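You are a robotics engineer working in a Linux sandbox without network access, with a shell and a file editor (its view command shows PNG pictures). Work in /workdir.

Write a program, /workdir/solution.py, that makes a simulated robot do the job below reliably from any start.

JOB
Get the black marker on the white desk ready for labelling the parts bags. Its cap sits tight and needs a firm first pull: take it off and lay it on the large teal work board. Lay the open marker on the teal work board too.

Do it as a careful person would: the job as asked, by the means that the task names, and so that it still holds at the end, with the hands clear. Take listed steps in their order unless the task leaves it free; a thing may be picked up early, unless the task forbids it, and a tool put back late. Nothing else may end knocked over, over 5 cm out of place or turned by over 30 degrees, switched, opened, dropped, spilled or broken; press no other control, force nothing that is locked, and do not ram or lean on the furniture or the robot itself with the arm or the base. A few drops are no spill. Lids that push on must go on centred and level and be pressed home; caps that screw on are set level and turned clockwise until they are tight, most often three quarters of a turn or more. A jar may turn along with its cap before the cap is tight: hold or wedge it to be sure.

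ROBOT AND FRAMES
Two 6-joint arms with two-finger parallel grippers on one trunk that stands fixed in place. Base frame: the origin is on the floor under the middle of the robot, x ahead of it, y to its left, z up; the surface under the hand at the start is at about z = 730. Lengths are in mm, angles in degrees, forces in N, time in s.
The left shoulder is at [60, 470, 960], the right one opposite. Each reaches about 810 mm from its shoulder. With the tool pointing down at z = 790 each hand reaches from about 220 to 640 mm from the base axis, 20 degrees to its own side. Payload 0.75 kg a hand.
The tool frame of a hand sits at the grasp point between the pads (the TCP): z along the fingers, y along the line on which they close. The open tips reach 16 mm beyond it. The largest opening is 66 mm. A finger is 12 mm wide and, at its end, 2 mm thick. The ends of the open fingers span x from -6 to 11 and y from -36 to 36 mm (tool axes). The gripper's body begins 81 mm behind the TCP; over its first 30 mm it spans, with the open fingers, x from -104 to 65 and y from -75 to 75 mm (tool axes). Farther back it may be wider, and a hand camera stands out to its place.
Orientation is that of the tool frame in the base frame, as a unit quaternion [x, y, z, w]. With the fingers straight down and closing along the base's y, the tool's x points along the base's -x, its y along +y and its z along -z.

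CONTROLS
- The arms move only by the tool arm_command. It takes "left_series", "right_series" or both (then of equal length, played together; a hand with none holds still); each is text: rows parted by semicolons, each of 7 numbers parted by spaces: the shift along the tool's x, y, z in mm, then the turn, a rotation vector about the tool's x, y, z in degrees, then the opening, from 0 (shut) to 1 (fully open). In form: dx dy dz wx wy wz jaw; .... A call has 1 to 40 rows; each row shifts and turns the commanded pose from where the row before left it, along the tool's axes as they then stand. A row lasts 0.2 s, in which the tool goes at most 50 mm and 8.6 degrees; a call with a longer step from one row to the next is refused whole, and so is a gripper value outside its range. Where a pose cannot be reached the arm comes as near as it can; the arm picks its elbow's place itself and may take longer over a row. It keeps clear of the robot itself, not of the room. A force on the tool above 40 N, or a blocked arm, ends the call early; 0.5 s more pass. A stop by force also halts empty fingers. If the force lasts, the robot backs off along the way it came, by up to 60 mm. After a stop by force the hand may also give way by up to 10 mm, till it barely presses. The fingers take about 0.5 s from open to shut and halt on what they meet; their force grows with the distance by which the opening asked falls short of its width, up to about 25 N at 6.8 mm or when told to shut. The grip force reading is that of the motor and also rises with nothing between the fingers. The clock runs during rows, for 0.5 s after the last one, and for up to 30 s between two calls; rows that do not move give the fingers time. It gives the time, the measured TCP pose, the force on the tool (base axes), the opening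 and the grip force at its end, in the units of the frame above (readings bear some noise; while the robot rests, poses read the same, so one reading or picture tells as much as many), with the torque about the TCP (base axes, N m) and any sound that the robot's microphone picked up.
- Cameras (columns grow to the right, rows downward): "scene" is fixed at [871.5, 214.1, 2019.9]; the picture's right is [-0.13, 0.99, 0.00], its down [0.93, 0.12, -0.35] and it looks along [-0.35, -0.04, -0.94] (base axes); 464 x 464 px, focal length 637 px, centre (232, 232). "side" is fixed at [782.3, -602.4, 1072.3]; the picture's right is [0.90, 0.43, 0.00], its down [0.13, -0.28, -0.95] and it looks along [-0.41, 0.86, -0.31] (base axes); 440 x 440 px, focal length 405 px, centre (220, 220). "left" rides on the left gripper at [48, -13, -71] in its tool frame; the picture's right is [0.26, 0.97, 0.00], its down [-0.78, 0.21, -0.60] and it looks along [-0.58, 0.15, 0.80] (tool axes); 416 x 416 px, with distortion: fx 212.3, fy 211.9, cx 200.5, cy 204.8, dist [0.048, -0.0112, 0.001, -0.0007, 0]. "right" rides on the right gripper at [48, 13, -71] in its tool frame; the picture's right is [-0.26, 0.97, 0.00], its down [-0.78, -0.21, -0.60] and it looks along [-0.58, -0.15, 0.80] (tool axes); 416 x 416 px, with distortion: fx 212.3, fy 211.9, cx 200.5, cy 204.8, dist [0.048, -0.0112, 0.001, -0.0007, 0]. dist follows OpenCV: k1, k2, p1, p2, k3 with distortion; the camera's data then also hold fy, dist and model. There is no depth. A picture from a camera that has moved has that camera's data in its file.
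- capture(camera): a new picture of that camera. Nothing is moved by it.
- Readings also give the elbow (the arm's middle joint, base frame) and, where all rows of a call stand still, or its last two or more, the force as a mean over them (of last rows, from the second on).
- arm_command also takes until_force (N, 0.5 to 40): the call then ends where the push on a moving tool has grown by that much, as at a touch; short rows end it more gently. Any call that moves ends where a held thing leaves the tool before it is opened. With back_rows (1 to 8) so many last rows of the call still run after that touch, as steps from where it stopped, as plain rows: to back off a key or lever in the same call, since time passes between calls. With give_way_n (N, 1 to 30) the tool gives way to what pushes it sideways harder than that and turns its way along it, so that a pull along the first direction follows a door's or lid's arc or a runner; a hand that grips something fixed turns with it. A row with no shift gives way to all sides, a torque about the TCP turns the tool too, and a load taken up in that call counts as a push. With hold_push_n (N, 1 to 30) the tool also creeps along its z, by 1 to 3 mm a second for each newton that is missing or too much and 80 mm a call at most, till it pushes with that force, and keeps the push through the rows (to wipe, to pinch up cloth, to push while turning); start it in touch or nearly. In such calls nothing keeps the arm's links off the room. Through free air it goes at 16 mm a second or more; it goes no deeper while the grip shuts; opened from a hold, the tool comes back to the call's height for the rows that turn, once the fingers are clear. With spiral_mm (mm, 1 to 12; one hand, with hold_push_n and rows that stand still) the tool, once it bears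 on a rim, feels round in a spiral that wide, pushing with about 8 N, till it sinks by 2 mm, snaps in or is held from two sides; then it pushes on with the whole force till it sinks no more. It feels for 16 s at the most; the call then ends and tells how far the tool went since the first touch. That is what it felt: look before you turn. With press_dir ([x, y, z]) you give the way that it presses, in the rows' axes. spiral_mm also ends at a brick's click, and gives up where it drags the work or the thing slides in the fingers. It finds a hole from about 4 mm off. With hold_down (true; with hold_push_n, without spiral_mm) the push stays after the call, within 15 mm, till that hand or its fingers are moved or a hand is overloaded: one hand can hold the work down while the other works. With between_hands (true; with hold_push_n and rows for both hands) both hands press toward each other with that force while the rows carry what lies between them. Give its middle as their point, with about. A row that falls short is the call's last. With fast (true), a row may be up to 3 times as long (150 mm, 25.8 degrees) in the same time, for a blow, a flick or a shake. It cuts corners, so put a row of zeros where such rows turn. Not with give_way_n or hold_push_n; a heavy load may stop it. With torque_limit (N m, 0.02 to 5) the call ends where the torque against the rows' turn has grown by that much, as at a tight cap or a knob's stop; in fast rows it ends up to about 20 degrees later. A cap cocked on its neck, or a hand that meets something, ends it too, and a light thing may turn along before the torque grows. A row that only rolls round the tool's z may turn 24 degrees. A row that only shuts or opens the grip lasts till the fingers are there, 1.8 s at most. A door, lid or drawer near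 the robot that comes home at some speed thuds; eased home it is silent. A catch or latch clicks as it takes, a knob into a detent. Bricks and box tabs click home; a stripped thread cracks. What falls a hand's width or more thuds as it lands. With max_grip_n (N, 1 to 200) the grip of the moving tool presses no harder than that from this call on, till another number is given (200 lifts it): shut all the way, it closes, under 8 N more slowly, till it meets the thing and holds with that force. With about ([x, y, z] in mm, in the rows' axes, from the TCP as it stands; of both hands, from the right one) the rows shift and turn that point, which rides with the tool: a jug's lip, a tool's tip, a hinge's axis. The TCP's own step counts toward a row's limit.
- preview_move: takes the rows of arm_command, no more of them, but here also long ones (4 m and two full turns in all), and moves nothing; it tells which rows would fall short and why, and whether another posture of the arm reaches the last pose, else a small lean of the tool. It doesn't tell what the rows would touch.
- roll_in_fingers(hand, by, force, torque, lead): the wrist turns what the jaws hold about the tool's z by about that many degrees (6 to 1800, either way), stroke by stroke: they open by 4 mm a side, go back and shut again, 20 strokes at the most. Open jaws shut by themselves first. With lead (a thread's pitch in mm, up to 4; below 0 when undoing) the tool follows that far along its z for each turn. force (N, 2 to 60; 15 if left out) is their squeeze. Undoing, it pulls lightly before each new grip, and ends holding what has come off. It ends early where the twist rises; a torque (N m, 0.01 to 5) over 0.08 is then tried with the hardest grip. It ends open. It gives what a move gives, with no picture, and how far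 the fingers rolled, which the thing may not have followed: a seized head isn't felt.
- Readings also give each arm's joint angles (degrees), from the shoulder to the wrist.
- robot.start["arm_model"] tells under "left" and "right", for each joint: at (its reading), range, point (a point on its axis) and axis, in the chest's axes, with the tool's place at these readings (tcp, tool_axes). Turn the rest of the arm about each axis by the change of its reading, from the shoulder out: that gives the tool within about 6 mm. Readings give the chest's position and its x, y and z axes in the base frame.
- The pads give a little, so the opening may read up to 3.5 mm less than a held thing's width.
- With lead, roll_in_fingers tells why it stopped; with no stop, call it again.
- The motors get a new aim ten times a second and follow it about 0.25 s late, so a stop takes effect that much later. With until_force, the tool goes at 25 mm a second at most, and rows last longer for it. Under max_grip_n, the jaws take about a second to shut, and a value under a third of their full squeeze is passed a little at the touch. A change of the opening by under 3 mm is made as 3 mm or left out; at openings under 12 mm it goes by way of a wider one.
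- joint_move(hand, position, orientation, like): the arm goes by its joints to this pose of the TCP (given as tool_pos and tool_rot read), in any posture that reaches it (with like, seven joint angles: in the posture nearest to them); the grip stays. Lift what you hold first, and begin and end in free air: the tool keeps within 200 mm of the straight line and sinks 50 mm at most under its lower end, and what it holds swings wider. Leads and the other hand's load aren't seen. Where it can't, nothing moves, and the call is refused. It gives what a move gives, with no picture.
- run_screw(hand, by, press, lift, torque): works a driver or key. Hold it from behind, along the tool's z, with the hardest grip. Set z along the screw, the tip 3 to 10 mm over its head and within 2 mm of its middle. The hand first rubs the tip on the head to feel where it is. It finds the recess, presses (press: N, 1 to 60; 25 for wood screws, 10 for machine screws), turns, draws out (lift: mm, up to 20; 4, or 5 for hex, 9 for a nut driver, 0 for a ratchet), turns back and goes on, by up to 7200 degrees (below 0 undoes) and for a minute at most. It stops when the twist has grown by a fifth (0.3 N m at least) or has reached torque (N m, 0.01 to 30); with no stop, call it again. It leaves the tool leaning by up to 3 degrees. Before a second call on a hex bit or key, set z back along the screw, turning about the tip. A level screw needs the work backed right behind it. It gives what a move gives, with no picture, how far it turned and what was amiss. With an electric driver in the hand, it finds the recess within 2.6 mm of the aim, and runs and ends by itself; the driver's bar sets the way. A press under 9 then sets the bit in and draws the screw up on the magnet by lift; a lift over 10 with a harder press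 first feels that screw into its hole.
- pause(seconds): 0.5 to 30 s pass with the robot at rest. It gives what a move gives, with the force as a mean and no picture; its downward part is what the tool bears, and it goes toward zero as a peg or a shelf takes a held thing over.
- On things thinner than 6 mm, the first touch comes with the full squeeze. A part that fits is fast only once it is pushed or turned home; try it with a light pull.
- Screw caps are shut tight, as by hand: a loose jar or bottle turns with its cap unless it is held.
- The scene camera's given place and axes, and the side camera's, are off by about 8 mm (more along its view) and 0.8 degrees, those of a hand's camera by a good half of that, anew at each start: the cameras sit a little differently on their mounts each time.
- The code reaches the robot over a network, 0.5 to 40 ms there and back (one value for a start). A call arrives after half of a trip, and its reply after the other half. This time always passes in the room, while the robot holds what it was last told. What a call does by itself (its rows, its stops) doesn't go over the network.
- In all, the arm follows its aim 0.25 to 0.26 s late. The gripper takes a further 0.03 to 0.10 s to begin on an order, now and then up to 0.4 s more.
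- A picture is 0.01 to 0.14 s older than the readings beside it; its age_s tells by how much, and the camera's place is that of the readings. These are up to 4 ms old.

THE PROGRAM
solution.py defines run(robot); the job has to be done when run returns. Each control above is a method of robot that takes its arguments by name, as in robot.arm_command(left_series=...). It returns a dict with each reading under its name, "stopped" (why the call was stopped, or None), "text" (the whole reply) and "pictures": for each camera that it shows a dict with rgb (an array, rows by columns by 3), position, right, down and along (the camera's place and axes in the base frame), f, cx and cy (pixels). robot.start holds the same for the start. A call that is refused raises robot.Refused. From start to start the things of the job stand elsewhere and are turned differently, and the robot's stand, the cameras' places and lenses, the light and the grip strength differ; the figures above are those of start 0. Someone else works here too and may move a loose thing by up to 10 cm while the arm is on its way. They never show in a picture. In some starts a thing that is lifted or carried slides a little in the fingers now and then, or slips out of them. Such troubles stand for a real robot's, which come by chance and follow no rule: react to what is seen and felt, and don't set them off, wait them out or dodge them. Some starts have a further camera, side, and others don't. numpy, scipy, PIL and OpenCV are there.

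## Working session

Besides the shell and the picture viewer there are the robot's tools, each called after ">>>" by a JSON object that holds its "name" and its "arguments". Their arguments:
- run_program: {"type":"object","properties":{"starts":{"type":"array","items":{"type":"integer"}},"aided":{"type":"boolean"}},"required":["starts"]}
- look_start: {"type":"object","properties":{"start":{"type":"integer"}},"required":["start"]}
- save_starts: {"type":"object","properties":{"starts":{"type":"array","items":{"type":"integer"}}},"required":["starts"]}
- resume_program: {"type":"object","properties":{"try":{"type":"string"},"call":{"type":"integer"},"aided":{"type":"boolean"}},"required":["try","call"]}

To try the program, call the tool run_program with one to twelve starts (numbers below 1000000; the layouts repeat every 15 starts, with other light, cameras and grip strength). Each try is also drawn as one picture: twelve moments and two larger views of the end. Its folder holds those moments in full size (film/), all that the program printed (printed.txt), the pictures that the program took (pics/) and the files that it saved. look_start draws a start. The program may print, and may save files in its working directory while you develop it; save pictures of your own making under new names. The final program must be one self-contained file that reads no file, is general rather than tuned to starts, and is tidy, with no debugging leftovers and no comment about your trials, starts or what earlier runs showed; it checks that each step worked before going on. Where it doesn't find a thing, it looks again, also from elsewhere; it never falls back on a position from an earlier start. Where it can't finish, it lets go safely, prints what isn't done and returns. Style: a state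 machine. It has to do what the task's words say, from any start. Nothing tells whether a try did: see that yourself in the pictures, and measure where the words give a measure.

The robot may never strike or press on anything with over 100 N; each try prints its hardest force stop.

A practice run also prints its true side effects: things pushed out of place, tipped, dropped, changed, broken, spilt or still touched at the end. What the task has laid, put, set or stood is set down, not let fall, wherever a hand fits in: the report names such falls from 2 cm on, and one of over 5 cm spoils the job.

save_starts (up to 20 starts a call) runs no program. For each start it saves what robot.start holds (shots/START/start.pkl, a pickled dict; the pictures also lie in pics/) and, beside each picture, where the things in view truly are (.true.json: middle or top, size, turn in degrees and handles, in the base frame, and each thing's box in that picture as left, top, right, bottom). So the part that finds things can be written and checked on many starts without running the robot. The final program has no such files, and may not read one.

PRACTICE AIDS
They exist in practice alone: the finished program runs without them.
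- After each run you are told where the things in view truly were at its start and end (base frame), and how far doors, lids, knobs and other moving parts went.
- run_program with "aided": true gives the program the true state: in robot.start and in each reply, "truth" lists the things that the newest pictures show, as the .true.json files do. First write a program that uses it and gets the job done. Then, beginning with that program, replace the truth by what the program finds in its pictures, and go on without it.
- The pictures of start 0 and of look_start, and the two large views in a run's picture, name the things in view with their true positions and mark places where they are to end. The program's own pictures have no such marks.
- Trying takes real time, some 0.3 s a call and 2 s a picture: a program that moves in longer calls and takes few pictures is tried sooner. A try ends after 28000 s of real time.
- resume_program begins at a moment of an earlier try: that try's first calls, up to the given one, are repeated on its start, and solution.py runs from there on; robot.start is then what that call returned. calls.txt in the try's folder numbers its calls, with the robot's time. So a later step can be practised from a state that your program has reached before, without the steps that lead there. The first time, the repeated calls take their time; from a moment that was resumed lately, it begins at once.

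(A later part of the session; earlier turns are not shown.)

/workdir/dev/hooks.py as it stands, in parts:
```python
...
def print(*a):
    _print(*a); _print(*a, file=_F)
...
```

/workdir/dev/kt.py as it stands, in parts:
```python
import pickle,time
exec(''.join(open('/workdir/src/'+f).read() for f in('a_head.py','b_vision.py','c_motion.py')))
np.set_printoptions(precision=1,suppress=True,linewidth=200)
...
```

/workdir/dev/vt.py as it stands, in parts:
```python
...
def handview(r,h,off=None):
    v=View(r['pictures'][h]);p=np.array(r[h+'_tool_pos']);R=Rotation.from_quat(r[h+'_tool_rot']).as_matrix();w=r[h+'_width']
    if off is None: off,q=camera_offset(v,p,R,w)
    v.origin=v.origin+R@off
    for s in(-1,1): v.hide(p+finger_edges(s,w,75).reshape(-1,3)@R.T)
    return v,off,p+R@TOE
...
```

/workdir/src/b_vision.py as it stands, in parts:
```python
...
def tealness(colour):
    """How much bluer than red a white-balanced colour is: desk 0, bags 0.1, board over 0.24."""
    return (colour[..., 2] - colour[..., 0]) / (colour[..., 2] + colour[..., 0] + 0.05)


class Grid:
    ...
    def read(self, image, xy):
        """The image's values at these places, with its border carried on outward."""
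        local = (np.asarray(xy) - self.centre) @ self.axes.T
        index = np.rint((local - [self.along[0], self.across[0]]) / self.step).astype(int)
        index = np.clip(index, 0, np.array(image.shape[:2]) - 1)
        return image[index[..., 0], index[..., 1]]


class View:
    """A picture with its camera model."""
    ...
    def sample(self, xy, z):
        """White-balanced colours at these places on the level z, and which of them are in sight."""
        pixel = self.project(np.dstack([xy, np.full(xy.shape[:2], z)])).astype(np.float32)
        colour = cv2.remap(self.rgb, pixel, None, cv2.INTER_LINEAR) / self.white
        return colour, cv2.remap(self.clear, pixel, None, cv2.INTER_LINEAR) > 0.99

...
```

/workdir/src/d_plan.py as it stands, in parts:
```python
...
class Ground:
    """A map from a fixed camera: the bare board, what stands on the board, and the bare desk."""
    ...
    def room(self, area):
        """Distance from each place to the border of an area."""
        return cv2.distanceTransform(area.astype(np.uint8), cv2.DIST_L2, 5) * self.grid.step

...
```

View /workdir/runs/004_start6/film.png

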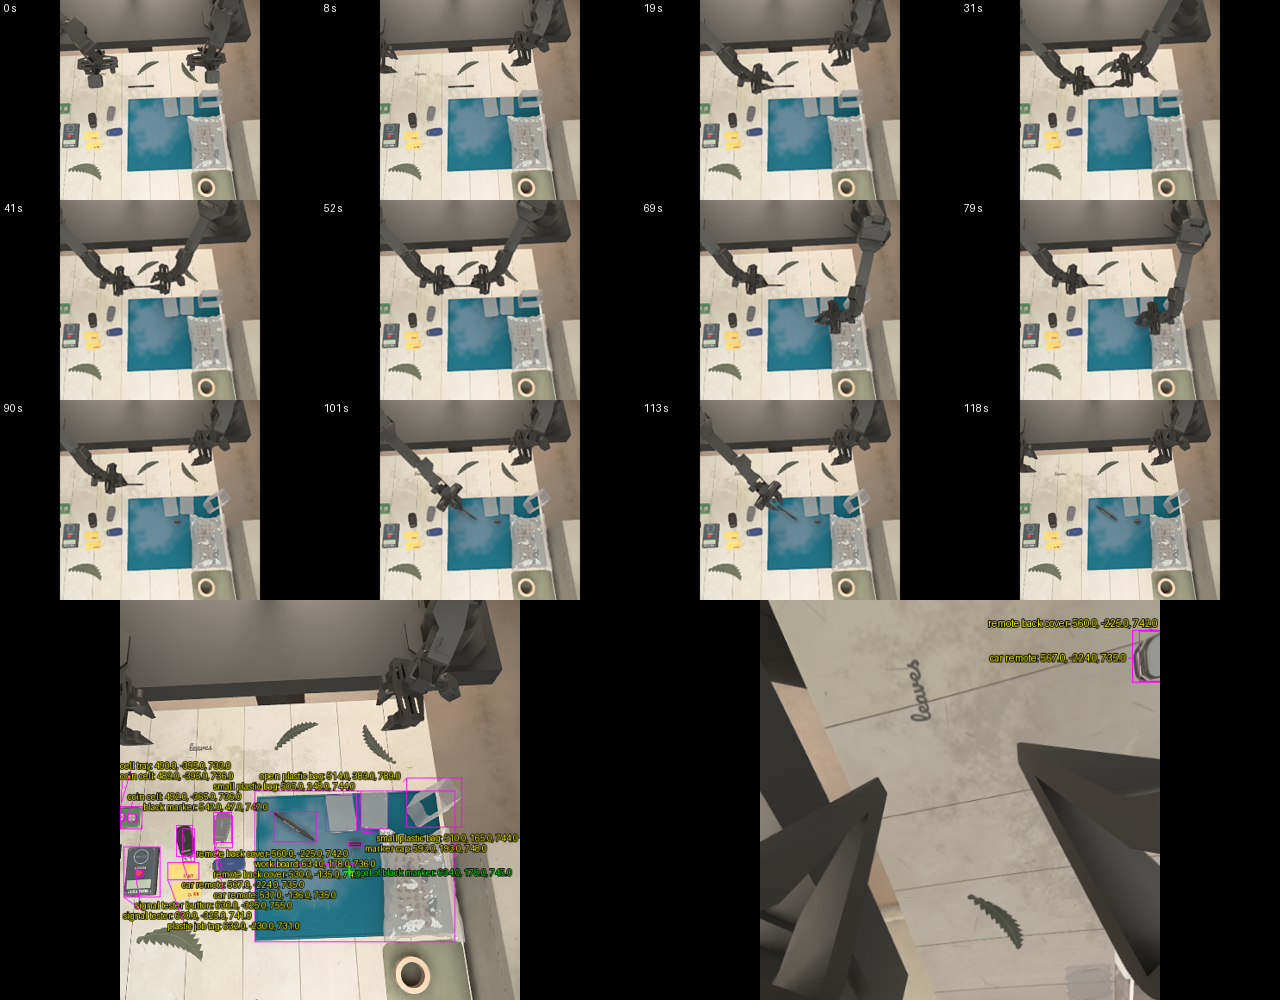

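```bash
cd /workdir; cat runs/004_start6/trace.txt | cut -c1-200; ls runs/004_start6 runs/004_start6/pics runs/004_start6/film
```

```text
SURVEY
    #1 l t=0.7 d=[0. 0. 0.] toe=[408.6 295.1 909.2] h=-180.0 F=[ 0.2 -0.1 -0.6] w=66.0 g=0.0 
    #2 l t=3.9 d=[-30.1 -66.  -15.8] toe=[331.9 270.9 876.8] h=-90.4 F=[12.5 -6.3 -3. ] w=66.0 g=0.1 
    #3 r t=4.6 d=[0. 0. 0.] toe=[ 400.5 -120.5  913.8] h=-179.9 F=[ 0.2  0.  -0.7] w=66.0 g=0.0 
    #4 r t=7.9 d=[-155.1  -49.4  -28.1] toe=[ 330.7 -267.7  877.3] h=90.6 F=[13.1  8.1 -3.4] w=66.0 g=0.1 
    # 5 capture scene log 5
    > find_thing capped marker [c=[361.2  22.3] h=89.3 L=137.0 w=10.1 ew=[10.4 12.1] free=(True, True) q=1.00] share=0.00 (0.8s)
INSPECT
    #6 r t=11.3 d=[ 38.  241.1   6.3] toe=[365.6 -26.2 849.8] h=89.3 F=[-10.2 -10.7   3.4] w=66.0 g=0.1 
    # 7 capture right log 7
    > camera_offset (array([1.2, 2.2, 2. ]), 0.9731524474812235) (0.2s)
    > find_thing capped marker [c=[391.2  24.3] h=87.6 L=141.0 w=10.1 ew=[10.1 11.6] free=(True, True) q=0.99] share=0.00 (0.2s)
GRIP_BARREL
    #8 r t=13.5 d=[ 23.2   6.  -64.9] toe=[387.  -17.8 784.5] h=87.7 F=[-10.2 -11.    6.1] w=66.0 g=0.0 
    #9 r t=14.4 d=[  2.3  -2.4 -14.5] toe=[388.9 -18.4 770.3] h=87.7 F=[-10.4  -9.1   6.4] w=66.0 g=0.1 
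    #10 r t=15.2 d=[ 0.4 -1.8 -0.3] toe=[390.6 -18.9 770.8] h=87.9 F=[-4.5 -3.4  4.4] w=66.0 g=0.0 
    #11 r t=15.9 d=[-1.3 -1.2 -0.8] toe=[391.4 -18.6 771. ] h=87.9 F=[1.8 1.3 4.3] w=66.0 g=0.1 
    #12 r t=16.6 d=[-2.2 -1.6 -1. ] toe=[390.  -20.1 768.6] h=87.8 F=[4.1 3.6 3.1] w=66.0 g=0.0 
    # 13 capture right log 13
    > aim [c=[391.1  22.8] h=87.7 L=143.0 w=10.2 ew=[10.2 11.5] free=(True, False) q=0.99] want=[389.3 -22.7] miss=[-0.7 -2.6] (0.1s)
    #14 r t=17.6 d=[ -0.6  -2.5 -12.7] toe=[389.3 -21.8 759.5] h=87.8 F=[2.7 2.5 5.4] w=32.0 g=0.0 
    #15 r t=18.3 d=[ 0.  -0.9 -3.5] toe=[389.4 -22.3 756.7] h=87.8 F=[3.2 2.4 4.9] w=32.0 g=0.1 
    #16 r t=19.1 d=[-0.  -0.2 -4. ] toe=[389.2 -22.9 753.7] h=87.8 F=[3.  3.1 5.3] w=32.0 g=0.0 
    #17 r t=19.8 d=[ 0.1  0.2 -4. ] toe=[389.2 -23.7 749.1] h=87.7 F=[-0.2 -1.   5.6] w=32.0 g=0.0 
    #18 r t=20.5 d=[ 0.   0.6 -4. ] toe=[388.8 -24.4 743.8] h=87.5 F=[-1.4 -1.5  6.7] w=32.0 g=0.2 
    #19 r t=21.2 d=[ 0.3  1.1 -2. ] toe=[387.4 -25.7 738.5] h=87.3 F=[-8.5 -9.   8.3] w=32.0 g=0.0 
    #20 r t=22.0 d=[ 1.1  1.9 -2. ] toe=[388.6 -24.9 736.5] h=87.3 F=[-10.2 -10.6   7.4] w=32.0 g=0.0 
    #21 r t=22.7 d=[ 0.4  1.4 -2. ] toe=[389.7 -23.4 734.5] h=87.3 F=[-10.  -10.6   7.7] w=32.0 g=0.1 
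    #22 r t=23.4 d=[-0.3  0.5 -2. ] toe=[389.7 -22.9 732.8] h=87.3 F=[-8.6 -8.6  8.5] w=32.0 g=0.0 
    #23 r t=24.1 d=[-0.2  0.1 -2. ] toe=[389.5 -22.1 731.5] h=87.1 F=[ -9.5 -11.9  11. ] w=32.2 g=0.2 
    #24 r t=24.9 d=[-0.1 -0.3 -2. ] toe=[390.1 -21.6 731.6] h=87.2 F=[-10.3 -12.8  12.9] w=32.2 g=0.8 
    #25 r t=25.6 d=[ 0.  0. -2.] toe=[390.3 -20.9 731.5] h=87.3 F=[-11.6 -13.5  13.7] w=32.2 g=0.8 
    #26 r t=26.5 d=[ 0.  0. -2.] toe=[391.3 -20.5 731.5] h=87.5 F=[-14.  -16.2  15.7] w=32.6 g=2.0 
    #27 r t=27.2 d=[0. 0. 5.] toe=[391.5 -20.5 731.3] h=86.9 F=[-7.2 -8.5  8.2] w=32.3 g=0.4 
    # 28 capture right log 28
    > aim [c=[390.9   7.3] h=87.8 L=112.5 w=10.1 ew=[10.1 10.6] free=(True, False) q=0.96] want=[389.7 -22.9] miss=[-1.8 -2.4] (0.1s)
    #29 r t=28.4 d=[0. 0. 0.] toe=[391.  -19.3 731.3] h=87.2 F=[-8.3 -5.7  6.5] w=8.5 g=31.8 
GRIP_CAP
    #30 l t=30.6 d=[  64.8 -193.4   -1.2] toe=[398.1  77.8 847.2] h=-92.6 F=[-10.2   9.5   2.9] w=66.0 g=0.0 
    # 31 capture left log 31
    > camera_offset (array([-0.8, -2.5,  2. ]), 0.7484634946441312) (0.2s)
    > aim [c=[385.1  28. ] h=-95.2 L=130.0 w=9.3 ew=[10.6 20.5] free=(True, True) q=0.78] want=[389.6  77.8] miss=[-8.5  0.1] (0.2s)
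    #32 l t=32.5 d=[ -7.3  -0.7 -62.3] toe=[393.3  72.5 790.1] h=-95.8 F=[ 4.1 -0.2  4.6] w=66.0 g=0.0 
    #33 l t=33.4 d=[ -3.7   5.4 -20.1] toe=[388.9  76.  769.7] h=-96.1 F=[ 2.5 -2.2  5.7] w=66.0 g=0.1 
    #34 l t=34.2 d=[0.7 1.9 0. ] toe=[388.9  78.  768.6] h=-96.0 F=[ 3.1 -3.1  5. ] w=66.0 g=0.0 
    # 35 capture left log 35
    > camera_offset (array([-1.8, -1. ,  5. ]), 0.9266684605254327) (0.2s)
    > aim [c=[379.4  26.1] h=-96.0 L=124.0 w=9.3 ew=[10.6 20.2] free=(True, False) q=0.81] want=[384.3  72.8] miss=[-4.6 -5.2] (0.2s)
    #36 l t=35.3 d=[ -4.7  -5.1 -12.6] toe=[384.3  76.9 755.2] h=-95.5 F=[-1.8  3.8  5.6] w=32.0 g=0.1 
    #37 l t=36.0 d=[ 0.  -4.1 -0. ] toe=[381.7  74.  753.1] h=-95.4 F=[-10.    9.1   5.7] w=32.0 g=0.0 
    #38 l t=36.8 d=[ 2.6 -1.2  0. ] toe=[384.7  72.2 753.5] h=-95.7 F=[-10.8   9.    6.4] w=32.0 g=0.1 
    #39 l t=37.5 d=[-0.2  0.4 -4. ] toe=[383.9  72.5 749.4] h=-95.5 F=[-8.6  6.8  6.8] w=32.0 g=0.0 
    #40 l t=38.2 d=[ 0.2  0.1 -4. ] toe=[383.9  72.6 746. ] h=-95.4 F=[-8.5  7.   6.6] w=32.0 g=0.0 
    #41 l t=38.9 d=[ 0.3  0.1 -4. ] toe=[383.9  72.6 740.7] h=-95.4 F=[-8.5  7.9  7.4] w=32.0 g=0.1 
    #42 l t=39.7 d=[ 0.2  0.1 -2. ] toe=[383.9  72.4 739.3] h=-95.6 F=[-8.5  6.3  6.9] w=32.0 g=0.1 
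    #43 l t=40.4 d=[ 0.2  0.2 -2. ] toe=[383.7  72.4 737.3] h=-95.6 F=[-6.4  7.5  7.1] w=32.0 g=0.1 
    #44 l t=41.1 d=[ 0.4  0.2 -2. ] toe=[383.5  72.6 735.3] h=-95.6 F=[-7.5  7.3  6.9] w=32.0 g=0.1 
    #45 l t=41.8 d=[ 0.5  0.1 -2. ] toe=[383.5  72.7 733.3] h=-95.7 F=[-9.6  8.   6.8] w=32.0 g=0.0 
    #46 l t=42.6 d=[ 0.5  0.1 -2. ] toe=[383.5  72.4 731.4] h=-95.7 F=[-9.2  8.2  7. ] w=32.0 g=0.1 
    #47 l t=43.3 d=[ 0.5  0.3 -2. ] toe=[384.3  72.5 729.3] h=-95.6 F=[-9.9  5.7  7.1] w=32.0 g=0.0 
    #48 l t=44.0 d=[ 0.   0.2 -2. ] toe=[384.6  72.6 727.5] h=-95.5 F=[-8.2  6.1  7.7] w=32.0 g=0.1 
    #49 l t=44.7 d=[-0.2  0.1 -2. ] toe=[385.5  72.3 725.6] h=-95.5 F=[-9.8  7.5  6.9] w=32.0 g=0.0 
    #50 l t=45.5 d=[-0.7  0.3 -2. ] toe=[385.7  72.1 724. ] h=-95.6 F=[-7.   6.   7.5] w=32.0 g=0.0 
    #51 l t=46.2 d=[-0.9  0.4 -2. ] toe=[386.2  71.3 724. ] h=-95.8 F=[-4.2  3.3  7.7] w=32.0 g=0.3 
    #52 l t=46.9 d=[ 0. -0. -2.] toe=[386.5  71.1 724. ] h=-95.8 F=[-8.6  9.5 11.9] w=32.3 g=0.9 
    #53 l t=47.6 d=[0.  0.  3.1] toe=[386.6  71.1 724. ] h=-95.8 F=[-2.5  3.2  8.6] w=32.4 g=1.5 
    # 54 capture left log 54
    > aim [c=[380.4  39.5] h=-96.1 L=93.0 w=10.0 ew=[11.5  8.9] free=(True, False) q=0.96] want=[383.7  70.8] miss=[-2.9 -0.3] (0.1s)
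    #55 l t=48.8 d=[0. 0. 0.] toe=[386.2  70.6 724.1] h=-95.9 F=[ 1.8 -0.4  5.3] w=10.1 g=32.6 
PULL
    #56 l t=49.5 d=[0. 0. 4.] toe=[386.1  70.5 724.1] h=-95.8 F=[ 3.1 -3.5  1.1] w=10.1 g=32.0 
    #56 r t=49.5 d=[0. 0. 4.] toe=[392.  -19.4 731.3] h=86.7 F=[ 0.7  2.6 -0.1] w=8.4 g=32.0 
    #57 l t=50.3 d=[ 0. -0.  4.] toe=[385.1  70.4 724. ] h=-95.6 F=[  9.9 -10.6  -5.8] w=10.1 g=31.9 
    #57 r t=50.3 d=[0. 0. 4.] toe=[391.3 -19.5 731.4] h=86.5 F=[ 1.9  4.8 -3.1] w=8.4 g=31.8 
    #58 l t=51.1 d=[ 0. -0.  4.] toe=[382.7  70.7 724.1] h=-95.2 F=[  9.7 -12.  -10.1] w=10.1 g=32.2 
    #58 r t=51.1 d=[0. 0. 4.] toe=[389.6 -19.6 731.5] h=86.9 F=[10.4 12.1 -7. ] w=8.5 g=32.1 
    #59 l t=51.8 d=[ 0. -0.  4.] toe=[379.6  71.5 724.6] h=-95.1 F=[  9.8 -14.2 -12.2] w=10.1 g=32.2 
    #59 r t=51.8 d=[0. 0. 4.] toe=[386.9 -19.1 732.2] h=87.1 F=[ 10.5  15.6 -11.3] w=8.4 g=32.4 
    #60 l t=52.5 d=[0. 0. 4.] toe=[379.5  71.2 727.5] h=-95.1 F=[  9.4 -13.5 -10.9] w=10.1 g=31.8 
    #60 r t=52.5 d=[0. 0. 4.] toe=[386.5 -19.3 734.9] h=87.0 F=[  9.6  16.1 -11.3] w=8.4 g=32.0 
    #61 l t=53.3 d=[ 0.  -0.   6.6] toe=[379.5  71.3 734.4] h=-95.1 F=[ 10.  -13.3 -11.7] w=10.1 g=32.2 
    #61 r t=53.3 d=[ 0.  -0.   6.4] toe=[386.2 -19.4 742.2] h=87.1 F=[ 10.7  16.1 -11.4] w=8.4 g=32.0 
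    #62 l t=54.3 d=[0.3 6.  0. ] toe=[378.9  76.7 733.8] h=-94.9 F=[  9.1 -12.3 -10.9] w=10.1 g=31.9  heard: pop
    #62 r t=54.3 d=[-0.3 -6.   0. ] toe=[385.  -25.6 741.2] h=86.7 F=[10.6 14.1 -9.7] w=8.4 g=31.7  heard: pop
    #63 l t=55.2 d=[0.3 6.  0.1] toe=[383.2  87.5 733.2] h=-94.7 F=[ 10.5  -9.3 -10. ] w=10.1 g=32.3 
    #63 r t=55.2 d=[-0.3 -6.   0.1] toe=[384.3 -36.4 736.3] h=86.9 F=[ 12.   11.9 -12. ] w=8.4 g=32.2 
    #64 l t=56.1 d=[ 0.3  6.  -0. ] toe=[383.3  93.3 732.5] h=-94.8 F=[  9.   -9.5 -10.7] w=10.1 g=32.1 
    #64 r t=56.1 d=[-0.3 -6.  -0. ] toe=[383.9 -42.  736.1] h=86.9 F=[ 11.8  12.4 -11.2] w=8.4 g=32.2 
    #65 l t=57.1 d=[0.3 6.  0. ] toe=[383.2  99.1 732.3] h=-94.7 F=[ 11.5  -8.9 -11. ] w=10.1 g=32.1 
    #65 r t=57.1 d=[-0.3 -6.  -0. ] toe=[383.9 -47.5 736.4] h=86.8 F=[ 11.6  11.8 -11.4] w=8.4 g=32.0 
    #66 l t=58.0 d=[ 0.3  6.  -0. ] toe=[384.7 105.  733. ] h=-94.7 F=[10.5 -9.  -9.9] w=10.1 g=31.6 
    #66 r t=58.0 d=[-0.3 -6.   0. ] toe=[383.4 -53.3 736. ] h=86.8 F=[ 12.1  12.1 -11.5] w=8.4 g=31.5 
LAY_CAP
    > offset ('right', array([ 22., -24.])) (0.1s)
    > best_spot ('right', 35.0, Spot(toe=array([496.,  22.]), heading=51.794456519929994, merit=36.27896928323425)) (0.1s)
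    > offset ('left', array([10., -0.])) (0.1s)
    > best_spot ('left', 35.0, Spot(toe=array([580., 190.]), heading=-94.74474333548818, merit=35.30217426786041)) (0.1s)
    #67 l t=59.3 d=[-0.  0. 19.] toe=[385.5 104.8 752.7] h=-94.9 F=[ 10.1  -8.1 -10.7] w=10.1 g=31.8 
    #68 l t=60.2 d=[20.3  8.5 -0.5] toe=[404.3 113.8 760.9] h=-95.2 F=[-8.8  5.  -0.8] w=10.1 g=32.4 
    #69 l t=61.1 d=[20.4  8.4 -8.8] toe=[426.3 120.6 758.9] h=-95.2 F=[-12.7   5.3   4.7] w=10.1 g=31.8 
    #70 l t=62.0 d=[20.3  8.5 -6.8] toe=[446.8 128.5 751.8] h=-95.6 F=[-13.4   5.8   5.1] w=10.1 g=32.0 
    #71 l t=63.0 d=[20.2  8.7  0.2] toe=[465.4 136.5 751.8] h=-95.4 F=[-14.4   6.5   5.1] w=10.1 g=31.5 
    #72 l t=63.9 d=[20.2  8.7  0.2] toe=[486.2 145.6 752.4] h=-95.3 F=[-15.1   4.8   6. ] w=10.1 g=32.1 
    #73 l t=64.8 d=[20.2  8.6 -0.4] toe=[506.3 153.9 750.9] h=-95.3 F=[-17.1   6.3   4.9] w=10.1 g=32.0 
    #74 l t=65.7 d=[20.2  8.7  1.2] toe=[527.2 162.9 751.3] h=-95.4 F=[-17.    5.6   5.4] w=10.1 g=32.1 
    #75 l t=66.7 d=[20.1  8.8  0.7] toe=[547.4 172.2 751.8] h=-94.9 F=[-19.5   6.8   5. ] w=10.1 g=31.8 
    #76 l t=67.6 d=[20.3  8.5  0.2] toe=[566.8 179.9 751.3] h=-94.9 F=[-20.9   4.7   5.6] w=10.1 g=31.9 
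    #77 l t=68.5 d=[20.1  8.8  0.7] toe=[587.1 189.4 751.8] h=-94.6 F=[-23.8   6.4   5.3] w=10.1 g=32.2 
    # 78 capture left log 78
    > offset ('left', array([10.,  2.])) (0.1s)
    #79 l t=69.3 d=[-0.  0. -4.] toe=[587.5 189.4 748.4] h=-94.8 F=[-23.8   5.5   5.4] w=10.1 g=32.2 
    #80 l t=70.1 d=[-0.2 -0.  -2. ] toe=[587.9 189.4 746.2] h=-94.6 F=[-15.1   4.1   6. ] w=10.1 g=32.0 
    #81 l t=70.8 d=[-0.5 -0.  -2. ] toe=[588.1 189.4 746.1] h=-94.6 F=[-11.4   3.2   6.3] w=10.1 g=32.3 
    #82 l t=71.5 d=[-0.  0. -2.] toe=[587.5 189.6 742.8] h=-94.5 F=[-13.9   3.5   5.6] w=10.1 g=31.9 
    #83 l t=72.2 d=[-0.2 -0.2 -2. ] toe=[588.6 189.7 741.7] h=-94.5 F=[ 7.4 -2.7  2.5] w=10.1 g=31.4 
    #84 l t=73.0 d=[-0.9 -0.2 -2. ] toe=[589.5 189.6 741.3] h=-94.5 F=[0.3 0.2 4.6] w=10.1 g=31.7 
    #85 l t=73.7 d=[ 0. -0. -2.] toe=[589.7 189.4 740.7] h=-94.5 F=[ 4.9 -0.5  4.2] w=10.1 g=31.8 
    #86 l t=74.4 d=[-0. -0. -2.] toe=[588.9 189.7 736.9] h=-94.3 F=[-3.7  1.3  5.1] w=10.1 g=31.6 
    #87 l t=75.2 d=[-1.1 -0.2 -2. ] toe=[589.4 189.5 736.6] h=-94.5 F=[ 6.8 -1.   5.1] w=10.1 g=32.3 
    #88 l t=76.0 d=[ 0. -0. -2.] toe=[589.  189.5 734.4] h=-94.5 F=[ 3.5 -1.4  4.5] w=10.1 g=31.9 
    #89 l t=76.7 d=[-1.1 -0.  -2. ] toe=[588.9 189.5 734.1] h=-94.4 F=[ 8.6 -1.   6.2] w=10.1 g=31.8 
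    #90 l t=77.4 d=[-0. -0. -2.] toe=[589.  189.3 734.2] h=-94.4 F=[1.6 1.3 8.2] w=10.1 g=31.8 
    #91 l t=78.1 d=[-0.  -0.   2.7] toe=[589.  189.2 734.2] h=-94.4 F=[5.7 0.1 5.7] w=10.1 g=32.3 
    #92 l t=79.3 d=[0. 0. 0.] toe=[588.8 189.2 733.7] h=-94.3 F=[7.2 0.  5.6] w=17.2 g=0.1 
    #93 l t=80.2 d=[0. 0. 0.] toe=[589.3 189.2 733.8] h=-94.2 F=[11.8 -1.8  4.5] w=24.8 g=0.1 
    #94 l t=81.1 d=[0. 0. 0.] toe=[589.6 189.2 734. ] h=-94.1 F=[ 6.8 -1.1  4.7] w=31.4 g=0.2 
    #95 l t=82.2 d=[ 0.8 -0.3 26. ] toe=[581.4 191.7 733.8] h=-93.3 F=[23.8 -6.5 -8.9] w=31.9 g=0.1 
    #96 l t=83.4 d=[ 0.1 -0.1 26.2] toe=[581.  191.3 759.4] h=-93.2 F=[23.4 -7.1 -8.4] w=31.8 g=0.0 
    #97 l t=84.3 d=[-0.   0.  12.6] toe=[580.9 191.1 771.9] h=-93.2 F=[23.3 -7.2 -7.6] w=31.8 g=0.0 
    #98 l t=85.4 d=[ 0.7 -0.4 68.1] toe=[577.6 192.1 837.1] h=-92.8 F=[ 1.  -0.4 -8. ] w=65.8 g=0.0 
    # 99 capture left log 99
    > find_thing cap [c=[586.  196.6] h=87.2 L=30.0 w=13.7 ew=[13.7 13.9] free=(True, True) q=1.00] share=1.00 (0.1s)
    > offset ('left', array([14.,  2.])) (0.1s)
    #100 l t=86.4 d=[ 0.  -0.   2.9] toe=[577.1 192.2 839.4] h=-92.7 F=[-0.3  0.  -7.6] w=65.8 g=0.1 
    #101 l t=89.1 d=[-251.8   56.9   31.2] toe=[335.4 267.9 888.4] h=-90.3 F=[11.9 -6.  -1. ] w=65.8 g=0.0 
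LAY_MARKER
    > offset ('right', array([ 22., -24.])) (0.1s)
    > best_spot ('right', 35.0, Spot(toe=array([496.,  22.]), heading=51.777433392909956, merit=36.31260360259501)) (0.1s)
    #102 r t=90.2 d=[ 0.   0.1 17.4] toe=[384.9 -54.5 753.2] h=86.8 F=[  8.3   8.3 -10.2] w=8.4 g=32.0 
    #103 r t=90.9 d=[-0.  -0.   6.1] toe=[385.9 -53.8 760.4] h=86.8 F=[ 10.7  10.6 -10.9] w=8.4 g=32.2 
    #104 r t=91.9 d=[20.2  6.9 -0.9] toe=[403.8 -46.9 770.9] h=81.9 F=[-6.9 -7.9  2. ] w=8.4 g=32.1 
    #105 r t=93.0 d=[ 20.3   7.  -11.3] toe=[427.3 -38.6 766.4] h=76.6 F=[-10.  -11.3   6.6] w=8.4 g=32.4 
    #106 r t=93.9 d=[20.2  7.  -7.2] toe=[448.3 -30.5 759.2] h=70.6 F=[-10.3 -12.1   8. ] w=8.4 g=32.2 
    #107 r t=94.8 d=[20.2  7.3  0.1] toe=[468.  -22.2 758.9] h=65.4 F=[-10.7 -11.8   7.5] w=8.4 g=31.1 
    #108 r t=95.8 d=[20.3  7.1  0.7] toe=[489.3 -14.2 760. ] h=59.9 F=[-13.6 -13.2   4.4] w=8.4 g=32.4 
    #109 r t=96.7 d=[20.2  7.6 -0.9] toe=[510.2  -5.8 758.8] h=54.3 F=[-15.6 -15.8   4.9] w=8.4 g=32.2 
    #110 r t=97.4 d=[7.7 3.6 0.6] toe=[518.   -1.8 759.7] h=51.3 F=[-15.9 -16.5   5. ] w=8.4 g=31.7 
    # 111 capture right log 111
    > offset ('right', array([22., -2.])) (0.1s)
    > offset ('right', array([22., -2.])) (0.1s)
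    > best_spot ('right', 35.0, Spot(toe=array([496.,  22.]), heading=51.250429418317616, merit=41.347137743511404)) (0.1s)
    #112 r t=98.6 d=[ 0.  21.8 -0.4] toe=[518.2  19.9 758.2] h=51.3 F=[-16.3 -19.1   5.2] w=8.4 g=31.8 
    # 113 capture right log 113
    > offset ('right', array([24., -0.])) (0.1s)
    #114 r t=99.5 d=[-0. -0. -4.] toe=[517.3  20.3 753.1] h=51.3 F=[-16.5 -17.7   6.8] w=8.4 g=32.4 
    #115 r t=100.2 d=[ 0.5 -0.2 -2. ] toe=[517.5  20.6 752.1] h=51.4 F=[-13.  -14.    5.6] w=8.4 g=31.9 
    #116 r t=100.9 d=[ 0.4 -0.4 -2. ] toe=[517.4  20.2 749.1] h=51.3 F=[-16.  -16.4   6.9] w=8.4 g=32.1 
    #117 r t=101.7 d=[ 0.5 -0.2 -2. ] toe=[517.3  20.4 747.3] h=51.3 F=[-16.2 -16.    7.8] w=8.4 g=31.9 
    #118 r t=102.4 d=[ 0.5 -0.3 -2. ] toe=[517.9  21.  746.2] h=51.4 F=[-16.3 -16.1   7. ] w=8.4 g=32.2 
    #119 r t=103.1 d=[ 0.2 -0.6 -2. ] toe=[518.9  21.3 746.2] h=51.4 F=[-8.8 -7.5  5.7] w=8.4 g=31.4 
    #120 r t=103.8 d=[ 0. -0. -2.] toe=[519.4  21.6 745.9] h=51.4 F=[ -9.8 -10.1   7.4] w=8.4 g=31.5 
    #121 r t=104.6 d=[-0.  0. -2.] toe=[519.7  21.9 745.8] h=51.4 F=[-15.5 -15.5  10.1] w=8.4 g=32.0 
    #122 r t=105.3 d=[ 0.  0. -2.] toe=[520.4  22.7 745.9] h=51.3 F=[-15.4 -15.3  11.7] w=8.4 g=31.9 
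    #123 r t=106.0 d=[-0.  -0.   7.6] toe=[520.4  22.7 745.8] h=51.3 F=[-2.1 -0.8  2.8] w=8.4 g=32.4 
    #124 r t=107.1 d=[0. 0. 0.] toe=[521.8  21.5 745.8] h=51.2 F=[2.5 3.4 2.1] w=16.4 g=0.1 
    #125 r t=108.7 d=[0. 0. 0.] toe=[522.3  21.2 746. ] h=51.0 F=[-3.4 -3.9  1.6] w=24.2 g=0.0 
    #126 r t=110.4 d=[0. 0. 0.] toe=[521.9  21.7 746.1] h=50.8 F=[ 1.8  3.1 -0.3] w=32.3 g=0.2 
    #127 r t=111.5 d=[ 0.5  0.9 26. ] toe=[516.7  16.4 746.1] h=51.5 F=[ 18.5  18.9 -10.6] w=32.3 g=0.0 
    #128 r t=112.7 d=[ 0.   0.  25.9] toe=[516.4  15.8 770.8] h=51.6 F=[ 17.3  18.4 -10. ] w=32.3 g=0.0 
    #129 r t=113.4 d=[ 0. -0.  4.] toe=[516.2  15.6 774.6] h=51.6 F=[17.  16.8 -9. ] w=32.3 g=0.1 
    #130 r t=114.5 d=[ 0.5  0.6 65.4] toe=[514.   13.5 834.7] h=51.5 F=[-0.2 -1.4 -8.3] w=66.0 g=0.1 
    # 131 capture right log 131
    > find_thing marker [c=[542.8  53.1] h=50.0 L=130.5 w=12.1 ew=[12.1  7.5] free=(True, True) q=0.96] share=1.00 (0.1s)
SURVEY
    #132 r t=115.4 d=[0.  0.  5.3] toe=[513.9  13.3 839.5] h=51.6 F=[ 1.4  1.7 -9.4] w=66.0 g=0.3 
    #133 r t=118.5 d=[ -65.4 -295.    72.7] toe=[ 335.1 -265.   890.3] h=89.9 F=[12.6  7.3 -3.6] w=66.0 g=0.0 
    # 134 capture scene log 134
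    > find_thing marker [c=[512.9  48.5] h=51.0 L=123.0 w=9.5 ew=[9.5 6.2] free=(True, True) q=0.95] share=1.00 (0.7s)
    > find_thing cap [c=[565.4 196.4] h=87.7 L=29.0 w=12.2 ew=[12.5 12.6] free=(True, True) q=0.97] share=1.00 (0.2s)
Done: the cap and the open marker lie on the work board.
runs/004_start6:
calls.txt
film
film.png
log.pkl
pics
printed.txt
solution.py
trace.txt

runs/004_start6/film:
00_0s.png
01_8s.png
02_19s.png
03_31s.png
04_41s.png
05_52s.png
06_69s.png
07_79s.png
08_90s.png
09_101s.png
10_113s.png
11_118s.png

runs/004_start6/pics:
000_left.json
000_left.png
000_right.json
000_right.png
000_scene.json
000_scene.png
000_side.json
000_side.png
006_scene.json
006_scene.png
008_right.json
008_right.png
015_right.json
015_right.png
032_right.json
032_right.png
036_left.json
036_left.png
040_left.json
040_left.png
062_left.json
062_left.png
090_left.json
090_left.png
114_left.json
114_left.png
128_right.json
128_right.png
130_right.json
130_right.png
151_right.json
151_right.png
154_scene.json
154_scene.png
```

```bash
cd /workdir; cat dev/vt.py | head -60; cat dev/mont.py; python3 - <<'E'
import json,glob
for s in range(15):
    f=sorted(glob.glob(f'shots/{s}/pics/*scene*.true.json'))[0]
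    d=json.load(open(f))
    if s==0: print(json.dumps(d)[:1500])
E
```

```text
import pickle,json,time,sys
exec(open('/workdir/src/a_head.py').read()+open('/workdir/src/b_vision.py').read())
np.set_printoptions(precision=1,suppress=True,linewidth=200)
def show(r): return f"[c={r.centre} h={r.heading:.1f} L={r.length:.1f} w={r.width:.1f} ew={np.array(r.end_widths)} free={r.free} q={r.quality:.2f}]"
def handview(r,h,off=None):
    v=View(r['pictures'][h]);p=np.array(r[h+'_tool_pos']);R=Rotation.from_quat(r[h+'_tool_rot']).as_matrix();w=r[h+'_width']
    if off is None: off,q=camera_offset(v,p,R,w)
    v.origin=v.origin+R@off
    for s in(-1,1): v.hide(p+finger_edges(s,w,75).reshape(-1,3)@R.T)
    return v,off,p+R@TOE
if __name__=='__main__':
  for s in range(20):
    d=pickle.load(open(f'shots/{s}/start.pkl','rb'));t=time.time()
    v=View(d['pictures']['scene']);rods=find_rods(v,735.5,np.array([480,0.]),420)
    print(s,f'{time.time()-t:.1f}s',*[show(r) for r in rods if all(r.free)],len(rods))
  L=pickle.load(open('runs/003_start6/log.pkl','rb'));off={};ims=[]
  for t,r in L[1:]:
    for h in r.get('pictures',{}):
        if h in('left','right'):
            v,off[h],toe=handview(r,h,off.get(h));rods=find_rods(v,735.5,toe[:2],150)
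            print(t,h,toe,off[h],*[show(x) for x in rods])
            im=(v.rgb*(.5+.5*v.clear[...,None])+(1-v.clear[...,None])*[80,0,0]).astype(np.uint8)[...,::-1].copy()
            for x in rods:
                u=v.project(np.c_[x.ends,[735.5]*2]).astype(int);cv2.line(im,tuple(u[0]),tuple(u[1]),(0,255,0),1)
            ims.append(cv2.resize(im,(330,330)))
  cv2.imwrite('/tmp/a.png',np.vstack([np.hstack(ims[i:i+4]) for i in range(0,12,4)]))
import cv2,numpy as np,sys,glob,os
def mont(files,out,cols=4,size=400):
    ims=[]
    for f in files:
        im=cv2.resize(cv2.imread(f),(size,size),interpolation=cv2.INTER_AREA if size<416 else cv2.INTER_CUBIC)
        cv2.putText(im,f.split('/')[-3][:14]+' '+os.path.basename(f)[:-4],(4,14),0,.45,(0,0,255),1);ims.append(im)
    while len(ims)%cols: ims.append(np.zeros_like(ims[0]))
    cv2.imwrite(out,np.vstack([np.hstack(ims[i:i+cols]) for i in range(0,len(ims),cols)]))
if __name__=='__main__':
    mont(sys.argv[3:],'/tmp/a.png',int(sys.argv[1]),int(sys.argv[2]))
{"time_s": 0.0, "things": [{"name": "black marker", "centre": [391.0, 14.0, 735.0], "size": [10.0, 10.0, 128.0], "yaw": 0.0, "tilt": 90, "foot_top_z": [728.0, 742.0], "box": [133, 213, 183, 224]}, {"name": "work board", "centre": [617.0, 199.0, 736.0], "size": [460.0, 350.0, 12.0], "yaw": -92.0, "tilt": 0, "foot_top_z": [730.0, 742.0], "box": [106, 236, 355, 439]}, {"name": "open plastic bag", "centre": [499.0, 345.0, 789.0], "corners": [[474.0, 391.0, 843.0], [474.0, 301.0, 843.0], [524.0, 300.0, 743.0], [524.0, 390.0, 843.0]], "top_z": 843.0, "box": [287, 254, 344, 300]}, {"name": "small plastic bag", "centre": [508.0, 245.0, 744.0], "corners": [[458.0, 214.0, 743.0], [557.0, 207.0, 746.0], [563.0, 276.0, 745.0], [463.0, 284.0, 743.0]], "top_z": 747.0, "box": [244,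 260, 284, 308]}, {"name": "small plastic bag", "centre": [513.0, 162.0, 744.0], "corners": [[463.0, 194.0, 743.0], [467.0, 124.0, 743.0], [567.0, 131.0, 746.0], [563.0, 201.0, 745.0]], "top_z": 747.0, "box": [206, 257, 241, 305]}, {"name": "marker cap", "centre": [391.0, 72.0, 736.0], "size": [14.0, 12.0, 30.0], "yaw": 0.0, "tilt": 90, "foot_top_z": [728.0, 745.0], "box": [182, 219, 197, 226]}, {"name": "remote back cover", "centre": [530.0, -135.0, 742.0], "size": [76.0, 40.0, 7.0], "yaw": 170.0, "tilt": 0, "foot_top_z": [739.0, 746.0], "box": [69, 253, 95, 289]}, {"name": "car remote", "centre": [537.0, -136.0, 735.0], "size": [90.0, 40.0, 8.0], "yaw": 170.0, "tilt": 0, "foot_top_z": [730.0, 739.0], "box": [70,
```

```bash
cd /workdir; python3 - <<'E'
import json,glob
for s in range(15):
    f=sorted(glob.glob(f'shots/{s}/pics/*scene*.true.json'))[0]
    d=json.load(open(f))['things']
    g=lambda n:[t for t in d if t['name']==n]
    m=g('black marker')[0];b=g('work board')[0];o=g('open plastic bag')
    print(s,m['centre'],m['yaw'],'board',b['centre'],b['yaw'],'open',o and o[0]['centre'],'small',[t['centre'][:2] for t in g('small plastic bag')], 'side' if glob.glob(f'shots/{s}/pics/*side*') else '')
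print([t['name'] for t in d])
E
cat > dev/gm.py <<'E'
import pickle,json,time,sys
exec(''.join(open(f'/workdir/src/{n}.py').read() for n in ('a_head','b_vision','c_motion','d_plan')))
ims=[]
for s in map(int,sys.argv[1:]):
    d=pickle.load(open(f'shots/{s}/start.pkl','rb'))
    v=View(d['pictures']['scene']);g=Ground(v)
    c,seen=v.sample(g.grid.xy,742.)
    im=np.clip(c*220,0,255).astype(np.uint8)[...,::-1].copy()
    for m,col in((g.board,(0,255,0)),(g.bags,(0,0,255))):
        cs,_=cv2.findContours(m.astype(np.uint8),cv2.RETR_LIST,cv2.CHAIN_APPROX_NONE);cv2.drawContours(im,cs,-1,col,1)
    im=im[60:360,180:520]
    cv2.putText(im,str(s),(4,14),0,.5,(0,0,255),1);ims.append(im)
while len(ims)%4: ims.append(ims[0]*0)
cv2.imwrite('/tmp/a.png',np.vstack([np.hstack(ims[i:i+4]) for i in range(0,len(ims),4)]))
E
python3 dev/gm.py 0 1 2 3 4 5 6 7 8 9 10 11 12 13 14 15
```

```text
0 [391.0, 14.0, 735.0] 0.0 board [617.0, 199.0, 736.0] -92.0 open [499.0, 345.0, 789.0] small [[508.0, 245.0], [513.0, 162.0]] side
1 [391.0, 14.0, 735.0] 0.0 board [637.0, 194.0, 736.0] 89.0 open [500.0, 355.0, 789.0] small [[508.0, 248.0], [513.0, 165.0]] side
2 [391.0, 14.0, 735.0] 0.0 board [613.0, 196.0, 736.0] -90.0 open [500.0, 356.0, 789.0] small [[508.0, 248.0], [513.0, 165.0]] side
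3 [441.0, -36.0, 735.0] 0.0 board [668.0, 136.0, 736.0] 94.0 open [550.0, 305.0, 789.0] small [[558.0, 198.0], [563.0, 115.0]] side
4 [441.0, 14.0, 735.0] 0.0 board [688.0, 178.0, 736.0] 89.0 open [550.0, 355.0, 789.0] small [[558.0, 248.0], [563.0, 165.0]] side
5 [391.0, 64.0, 735.0] 0.0 board [638.0, 228.0, 736.0] 89.0 open [500.0, 405.0, 789.0] small [[508.0, 298.0], [513.0, 215.0]] side
6 [391.0, 14.0, 735.0] 0.0 board [638.0, 178.0, 736.0] 89.0 open [500.0, 355.0, 789.0] small [[508.0, 248.0], [513.0, 165.0]] side
7 [441.0, 14.0, 735.0] 0.0 board [688.0, 178.0, 736.0] 89.0 open [550.0, 355.0, 789.0] small [[558.0, 248.0], [563.0, 165.0]] side
8 [391.0, 64.0, 735.0] 0.0 board [638.0, 228.0, 736.0] 89.0 open [500.0, 405.0, 789.0] small [[508.0, 298.0], [513.0, 215.0]] side
9 [391.0, 14.0, 735.0] 0.0 board [638.0, 178.0, 736.0] 89.0 open [500.0, 355.0, 789.0] small [[508.0, 248.0], [513.0, 165.0]] side
10 [391.0, 64.0, 735.0] 0.0 board [638.0, 228.0, 736.0] 89.0 open [500.0, 405.0, 789.0] small [[508.0, 298.0], [513.0, 215.0]] side
11 [391.0, 14.0, 735.0] 0.0 board [638.0, 178.0, 736.0] 89.0 open [500.0, 355.0, 789.0] small [[508.0, 248.0], [513.0, 165.0]] side
12 [391.0, 14.0, 735.0] 0.0 board [638.0, 178.0, 736.0] 89.0 open [500.0, 355.0, 789.0] small [[508.0, 248.0], [513.0, 165.0]] side
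13 [391.0, 14.0, 735.0] 0.0 board [638.0, 178.0, 736.0] 89.0 open [500.0, 355.0, 789.0] small [[508.0, 248.0], [513.0, 165.0]] side
14 [391.0, 14.0, 735.0] 0.0 board [638.0, 178.0, 736.0] 89.0 open [500.0, 355.0, 789.0] small [[508.0, 248.0], [513.0, 165.0]] side
['black marker', 'work board', 'marker cap', 'open plastic bag', 'small plastic bag', 'small plastic bag', 'remote back cover', 'car remote', 'remote back cover', 'car remote', 'remote back cover', 'new remote shell', 'coin cell', 'bag of spare parts', 'plastic job tag', 'coin cell']
```

View /tmp/a.png

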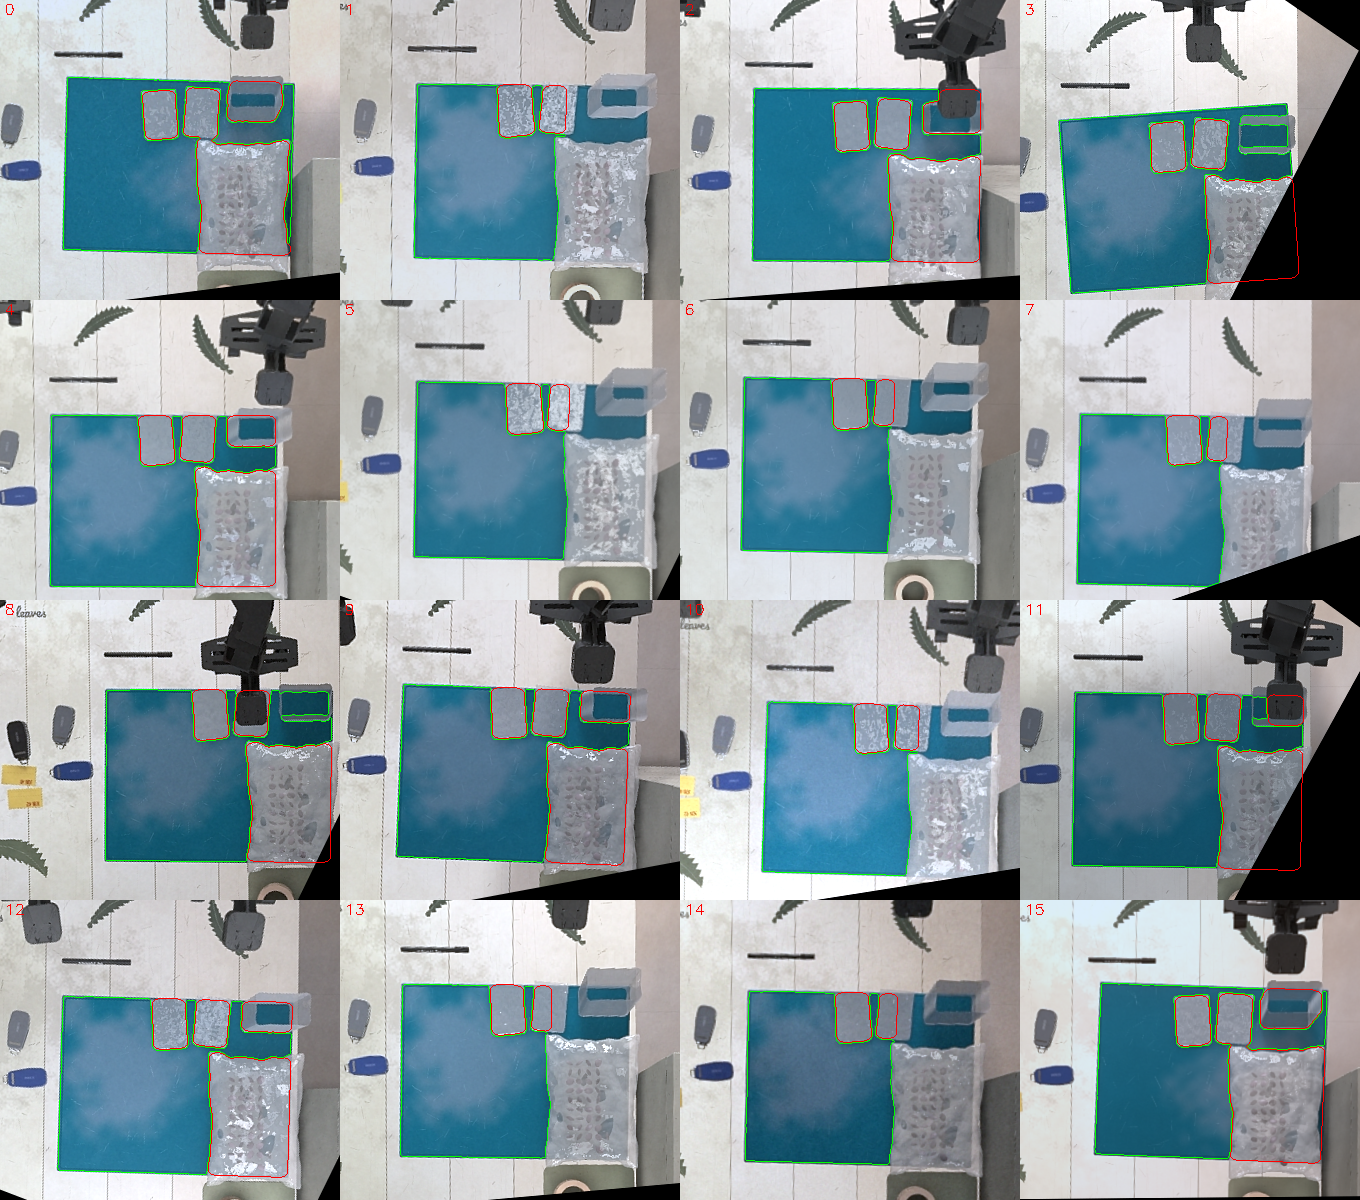

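```bash
cd /workdir; cat > dev/off.py <<'E'
import pickle,json,time,sys
exec(''.join(open(f'/workdir/src/{n}.py').read() for n in ('a_head','b_vision','c_motion','d_plan')))
exec(open('dev/vt.py').read().split("np.set_print")[1].split("if __name__")[0].split('\n',1)[1])
L=pickle.load(open('runs/004_start6/log.pkl','rb'))
sv=View(L[5][2]['pictures']['scene']);g=Ground(sv)
ims=[]
c,seen=sv.sample(g.grid.xy,742.)
ims.append(np.clip(c*220,0,255).astype(np.uint8)[...,::-1][40:280,140:420])
for i,h,off in((7,'right',[1.2,2.2,2]),(13,'right',[1.2,2.2,2]),(28,'right',[1.2,2.2,2]),(111,'right',[1.2,2.2,2]),(31,'left',[-1.8,-1,5]),(35,'left',[-1.8,-1,5]),(54,'left',[-1.8,-1,5])):
    v,o,toe=handview(L[i][2],h,np.array(off))
    c,seen=v.sample(g.grid.xy,742.)
    im=np.clip(c*220*(.3+.7*seen[...,None]),0,255).astype(np.uint8)[...,::-1].copy()
    cs,_=cv2.findContours(g.board.astype(np.uint8),cv2.RETR_LIST,cv2.CHAIN_APPROX_NONE);cv2.drawContours(im,cs,-1,(0,255,0),1)
    ims.append(im[40:280,140:420])
cv2.imwrite('/tmp/a.png',np.vstack([np.hstack(ims[i:i+4]) for i in range(0,len(ims),4)]))
for s in range(20):
    d=pickle.load(open(f'shots/{s}/start.pkl','rb'));v=View(d['pictures']['scene']);g=Ground(v)
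    c,seen=v.sample(g.grid.xy,742.);c=cv2.GaussianBlur(c,(0,0),1.)
    t=tealness(c);hue=(c[...,1]-c[...,0])/(c[...,2]-c[...,0]+1e-3)
    inner=g.room(g.board)>10
    other=seen&(t>.2)&(g.grid.xy[...,1]<-60)&(g.grid.xy[...,1]>-250)&(g.room(~g.board)>20)&(g.grid.xy[...,0]>400)
    bag=g.room(g.bags)>8
    print(s,'board teal',np.percentile(t[inner],[0.1,1,50]).round(2),'hue',np.percentile(hue[inner],[0.1,50,99.9]).round(2),'other hue',np.percentile(hue[other],[50,99]).round(2) if other.any() else None,'bags',np.percentile(t[bag],[50,90]).round(2))
E
python3 dev/off.py
```

```text
Traceback (most recent call last):
  File "/workdir/dev/off.py", line 10, in <module>
    v,o,toe=handview(L[i][2],h,np.array(off))
            ~~~~~~~~^^^^^^^^^^^^^^^^^^^^^^^^^
  File "<string>", line 3, in handview
KeyError: 'right_tool_pos'
```

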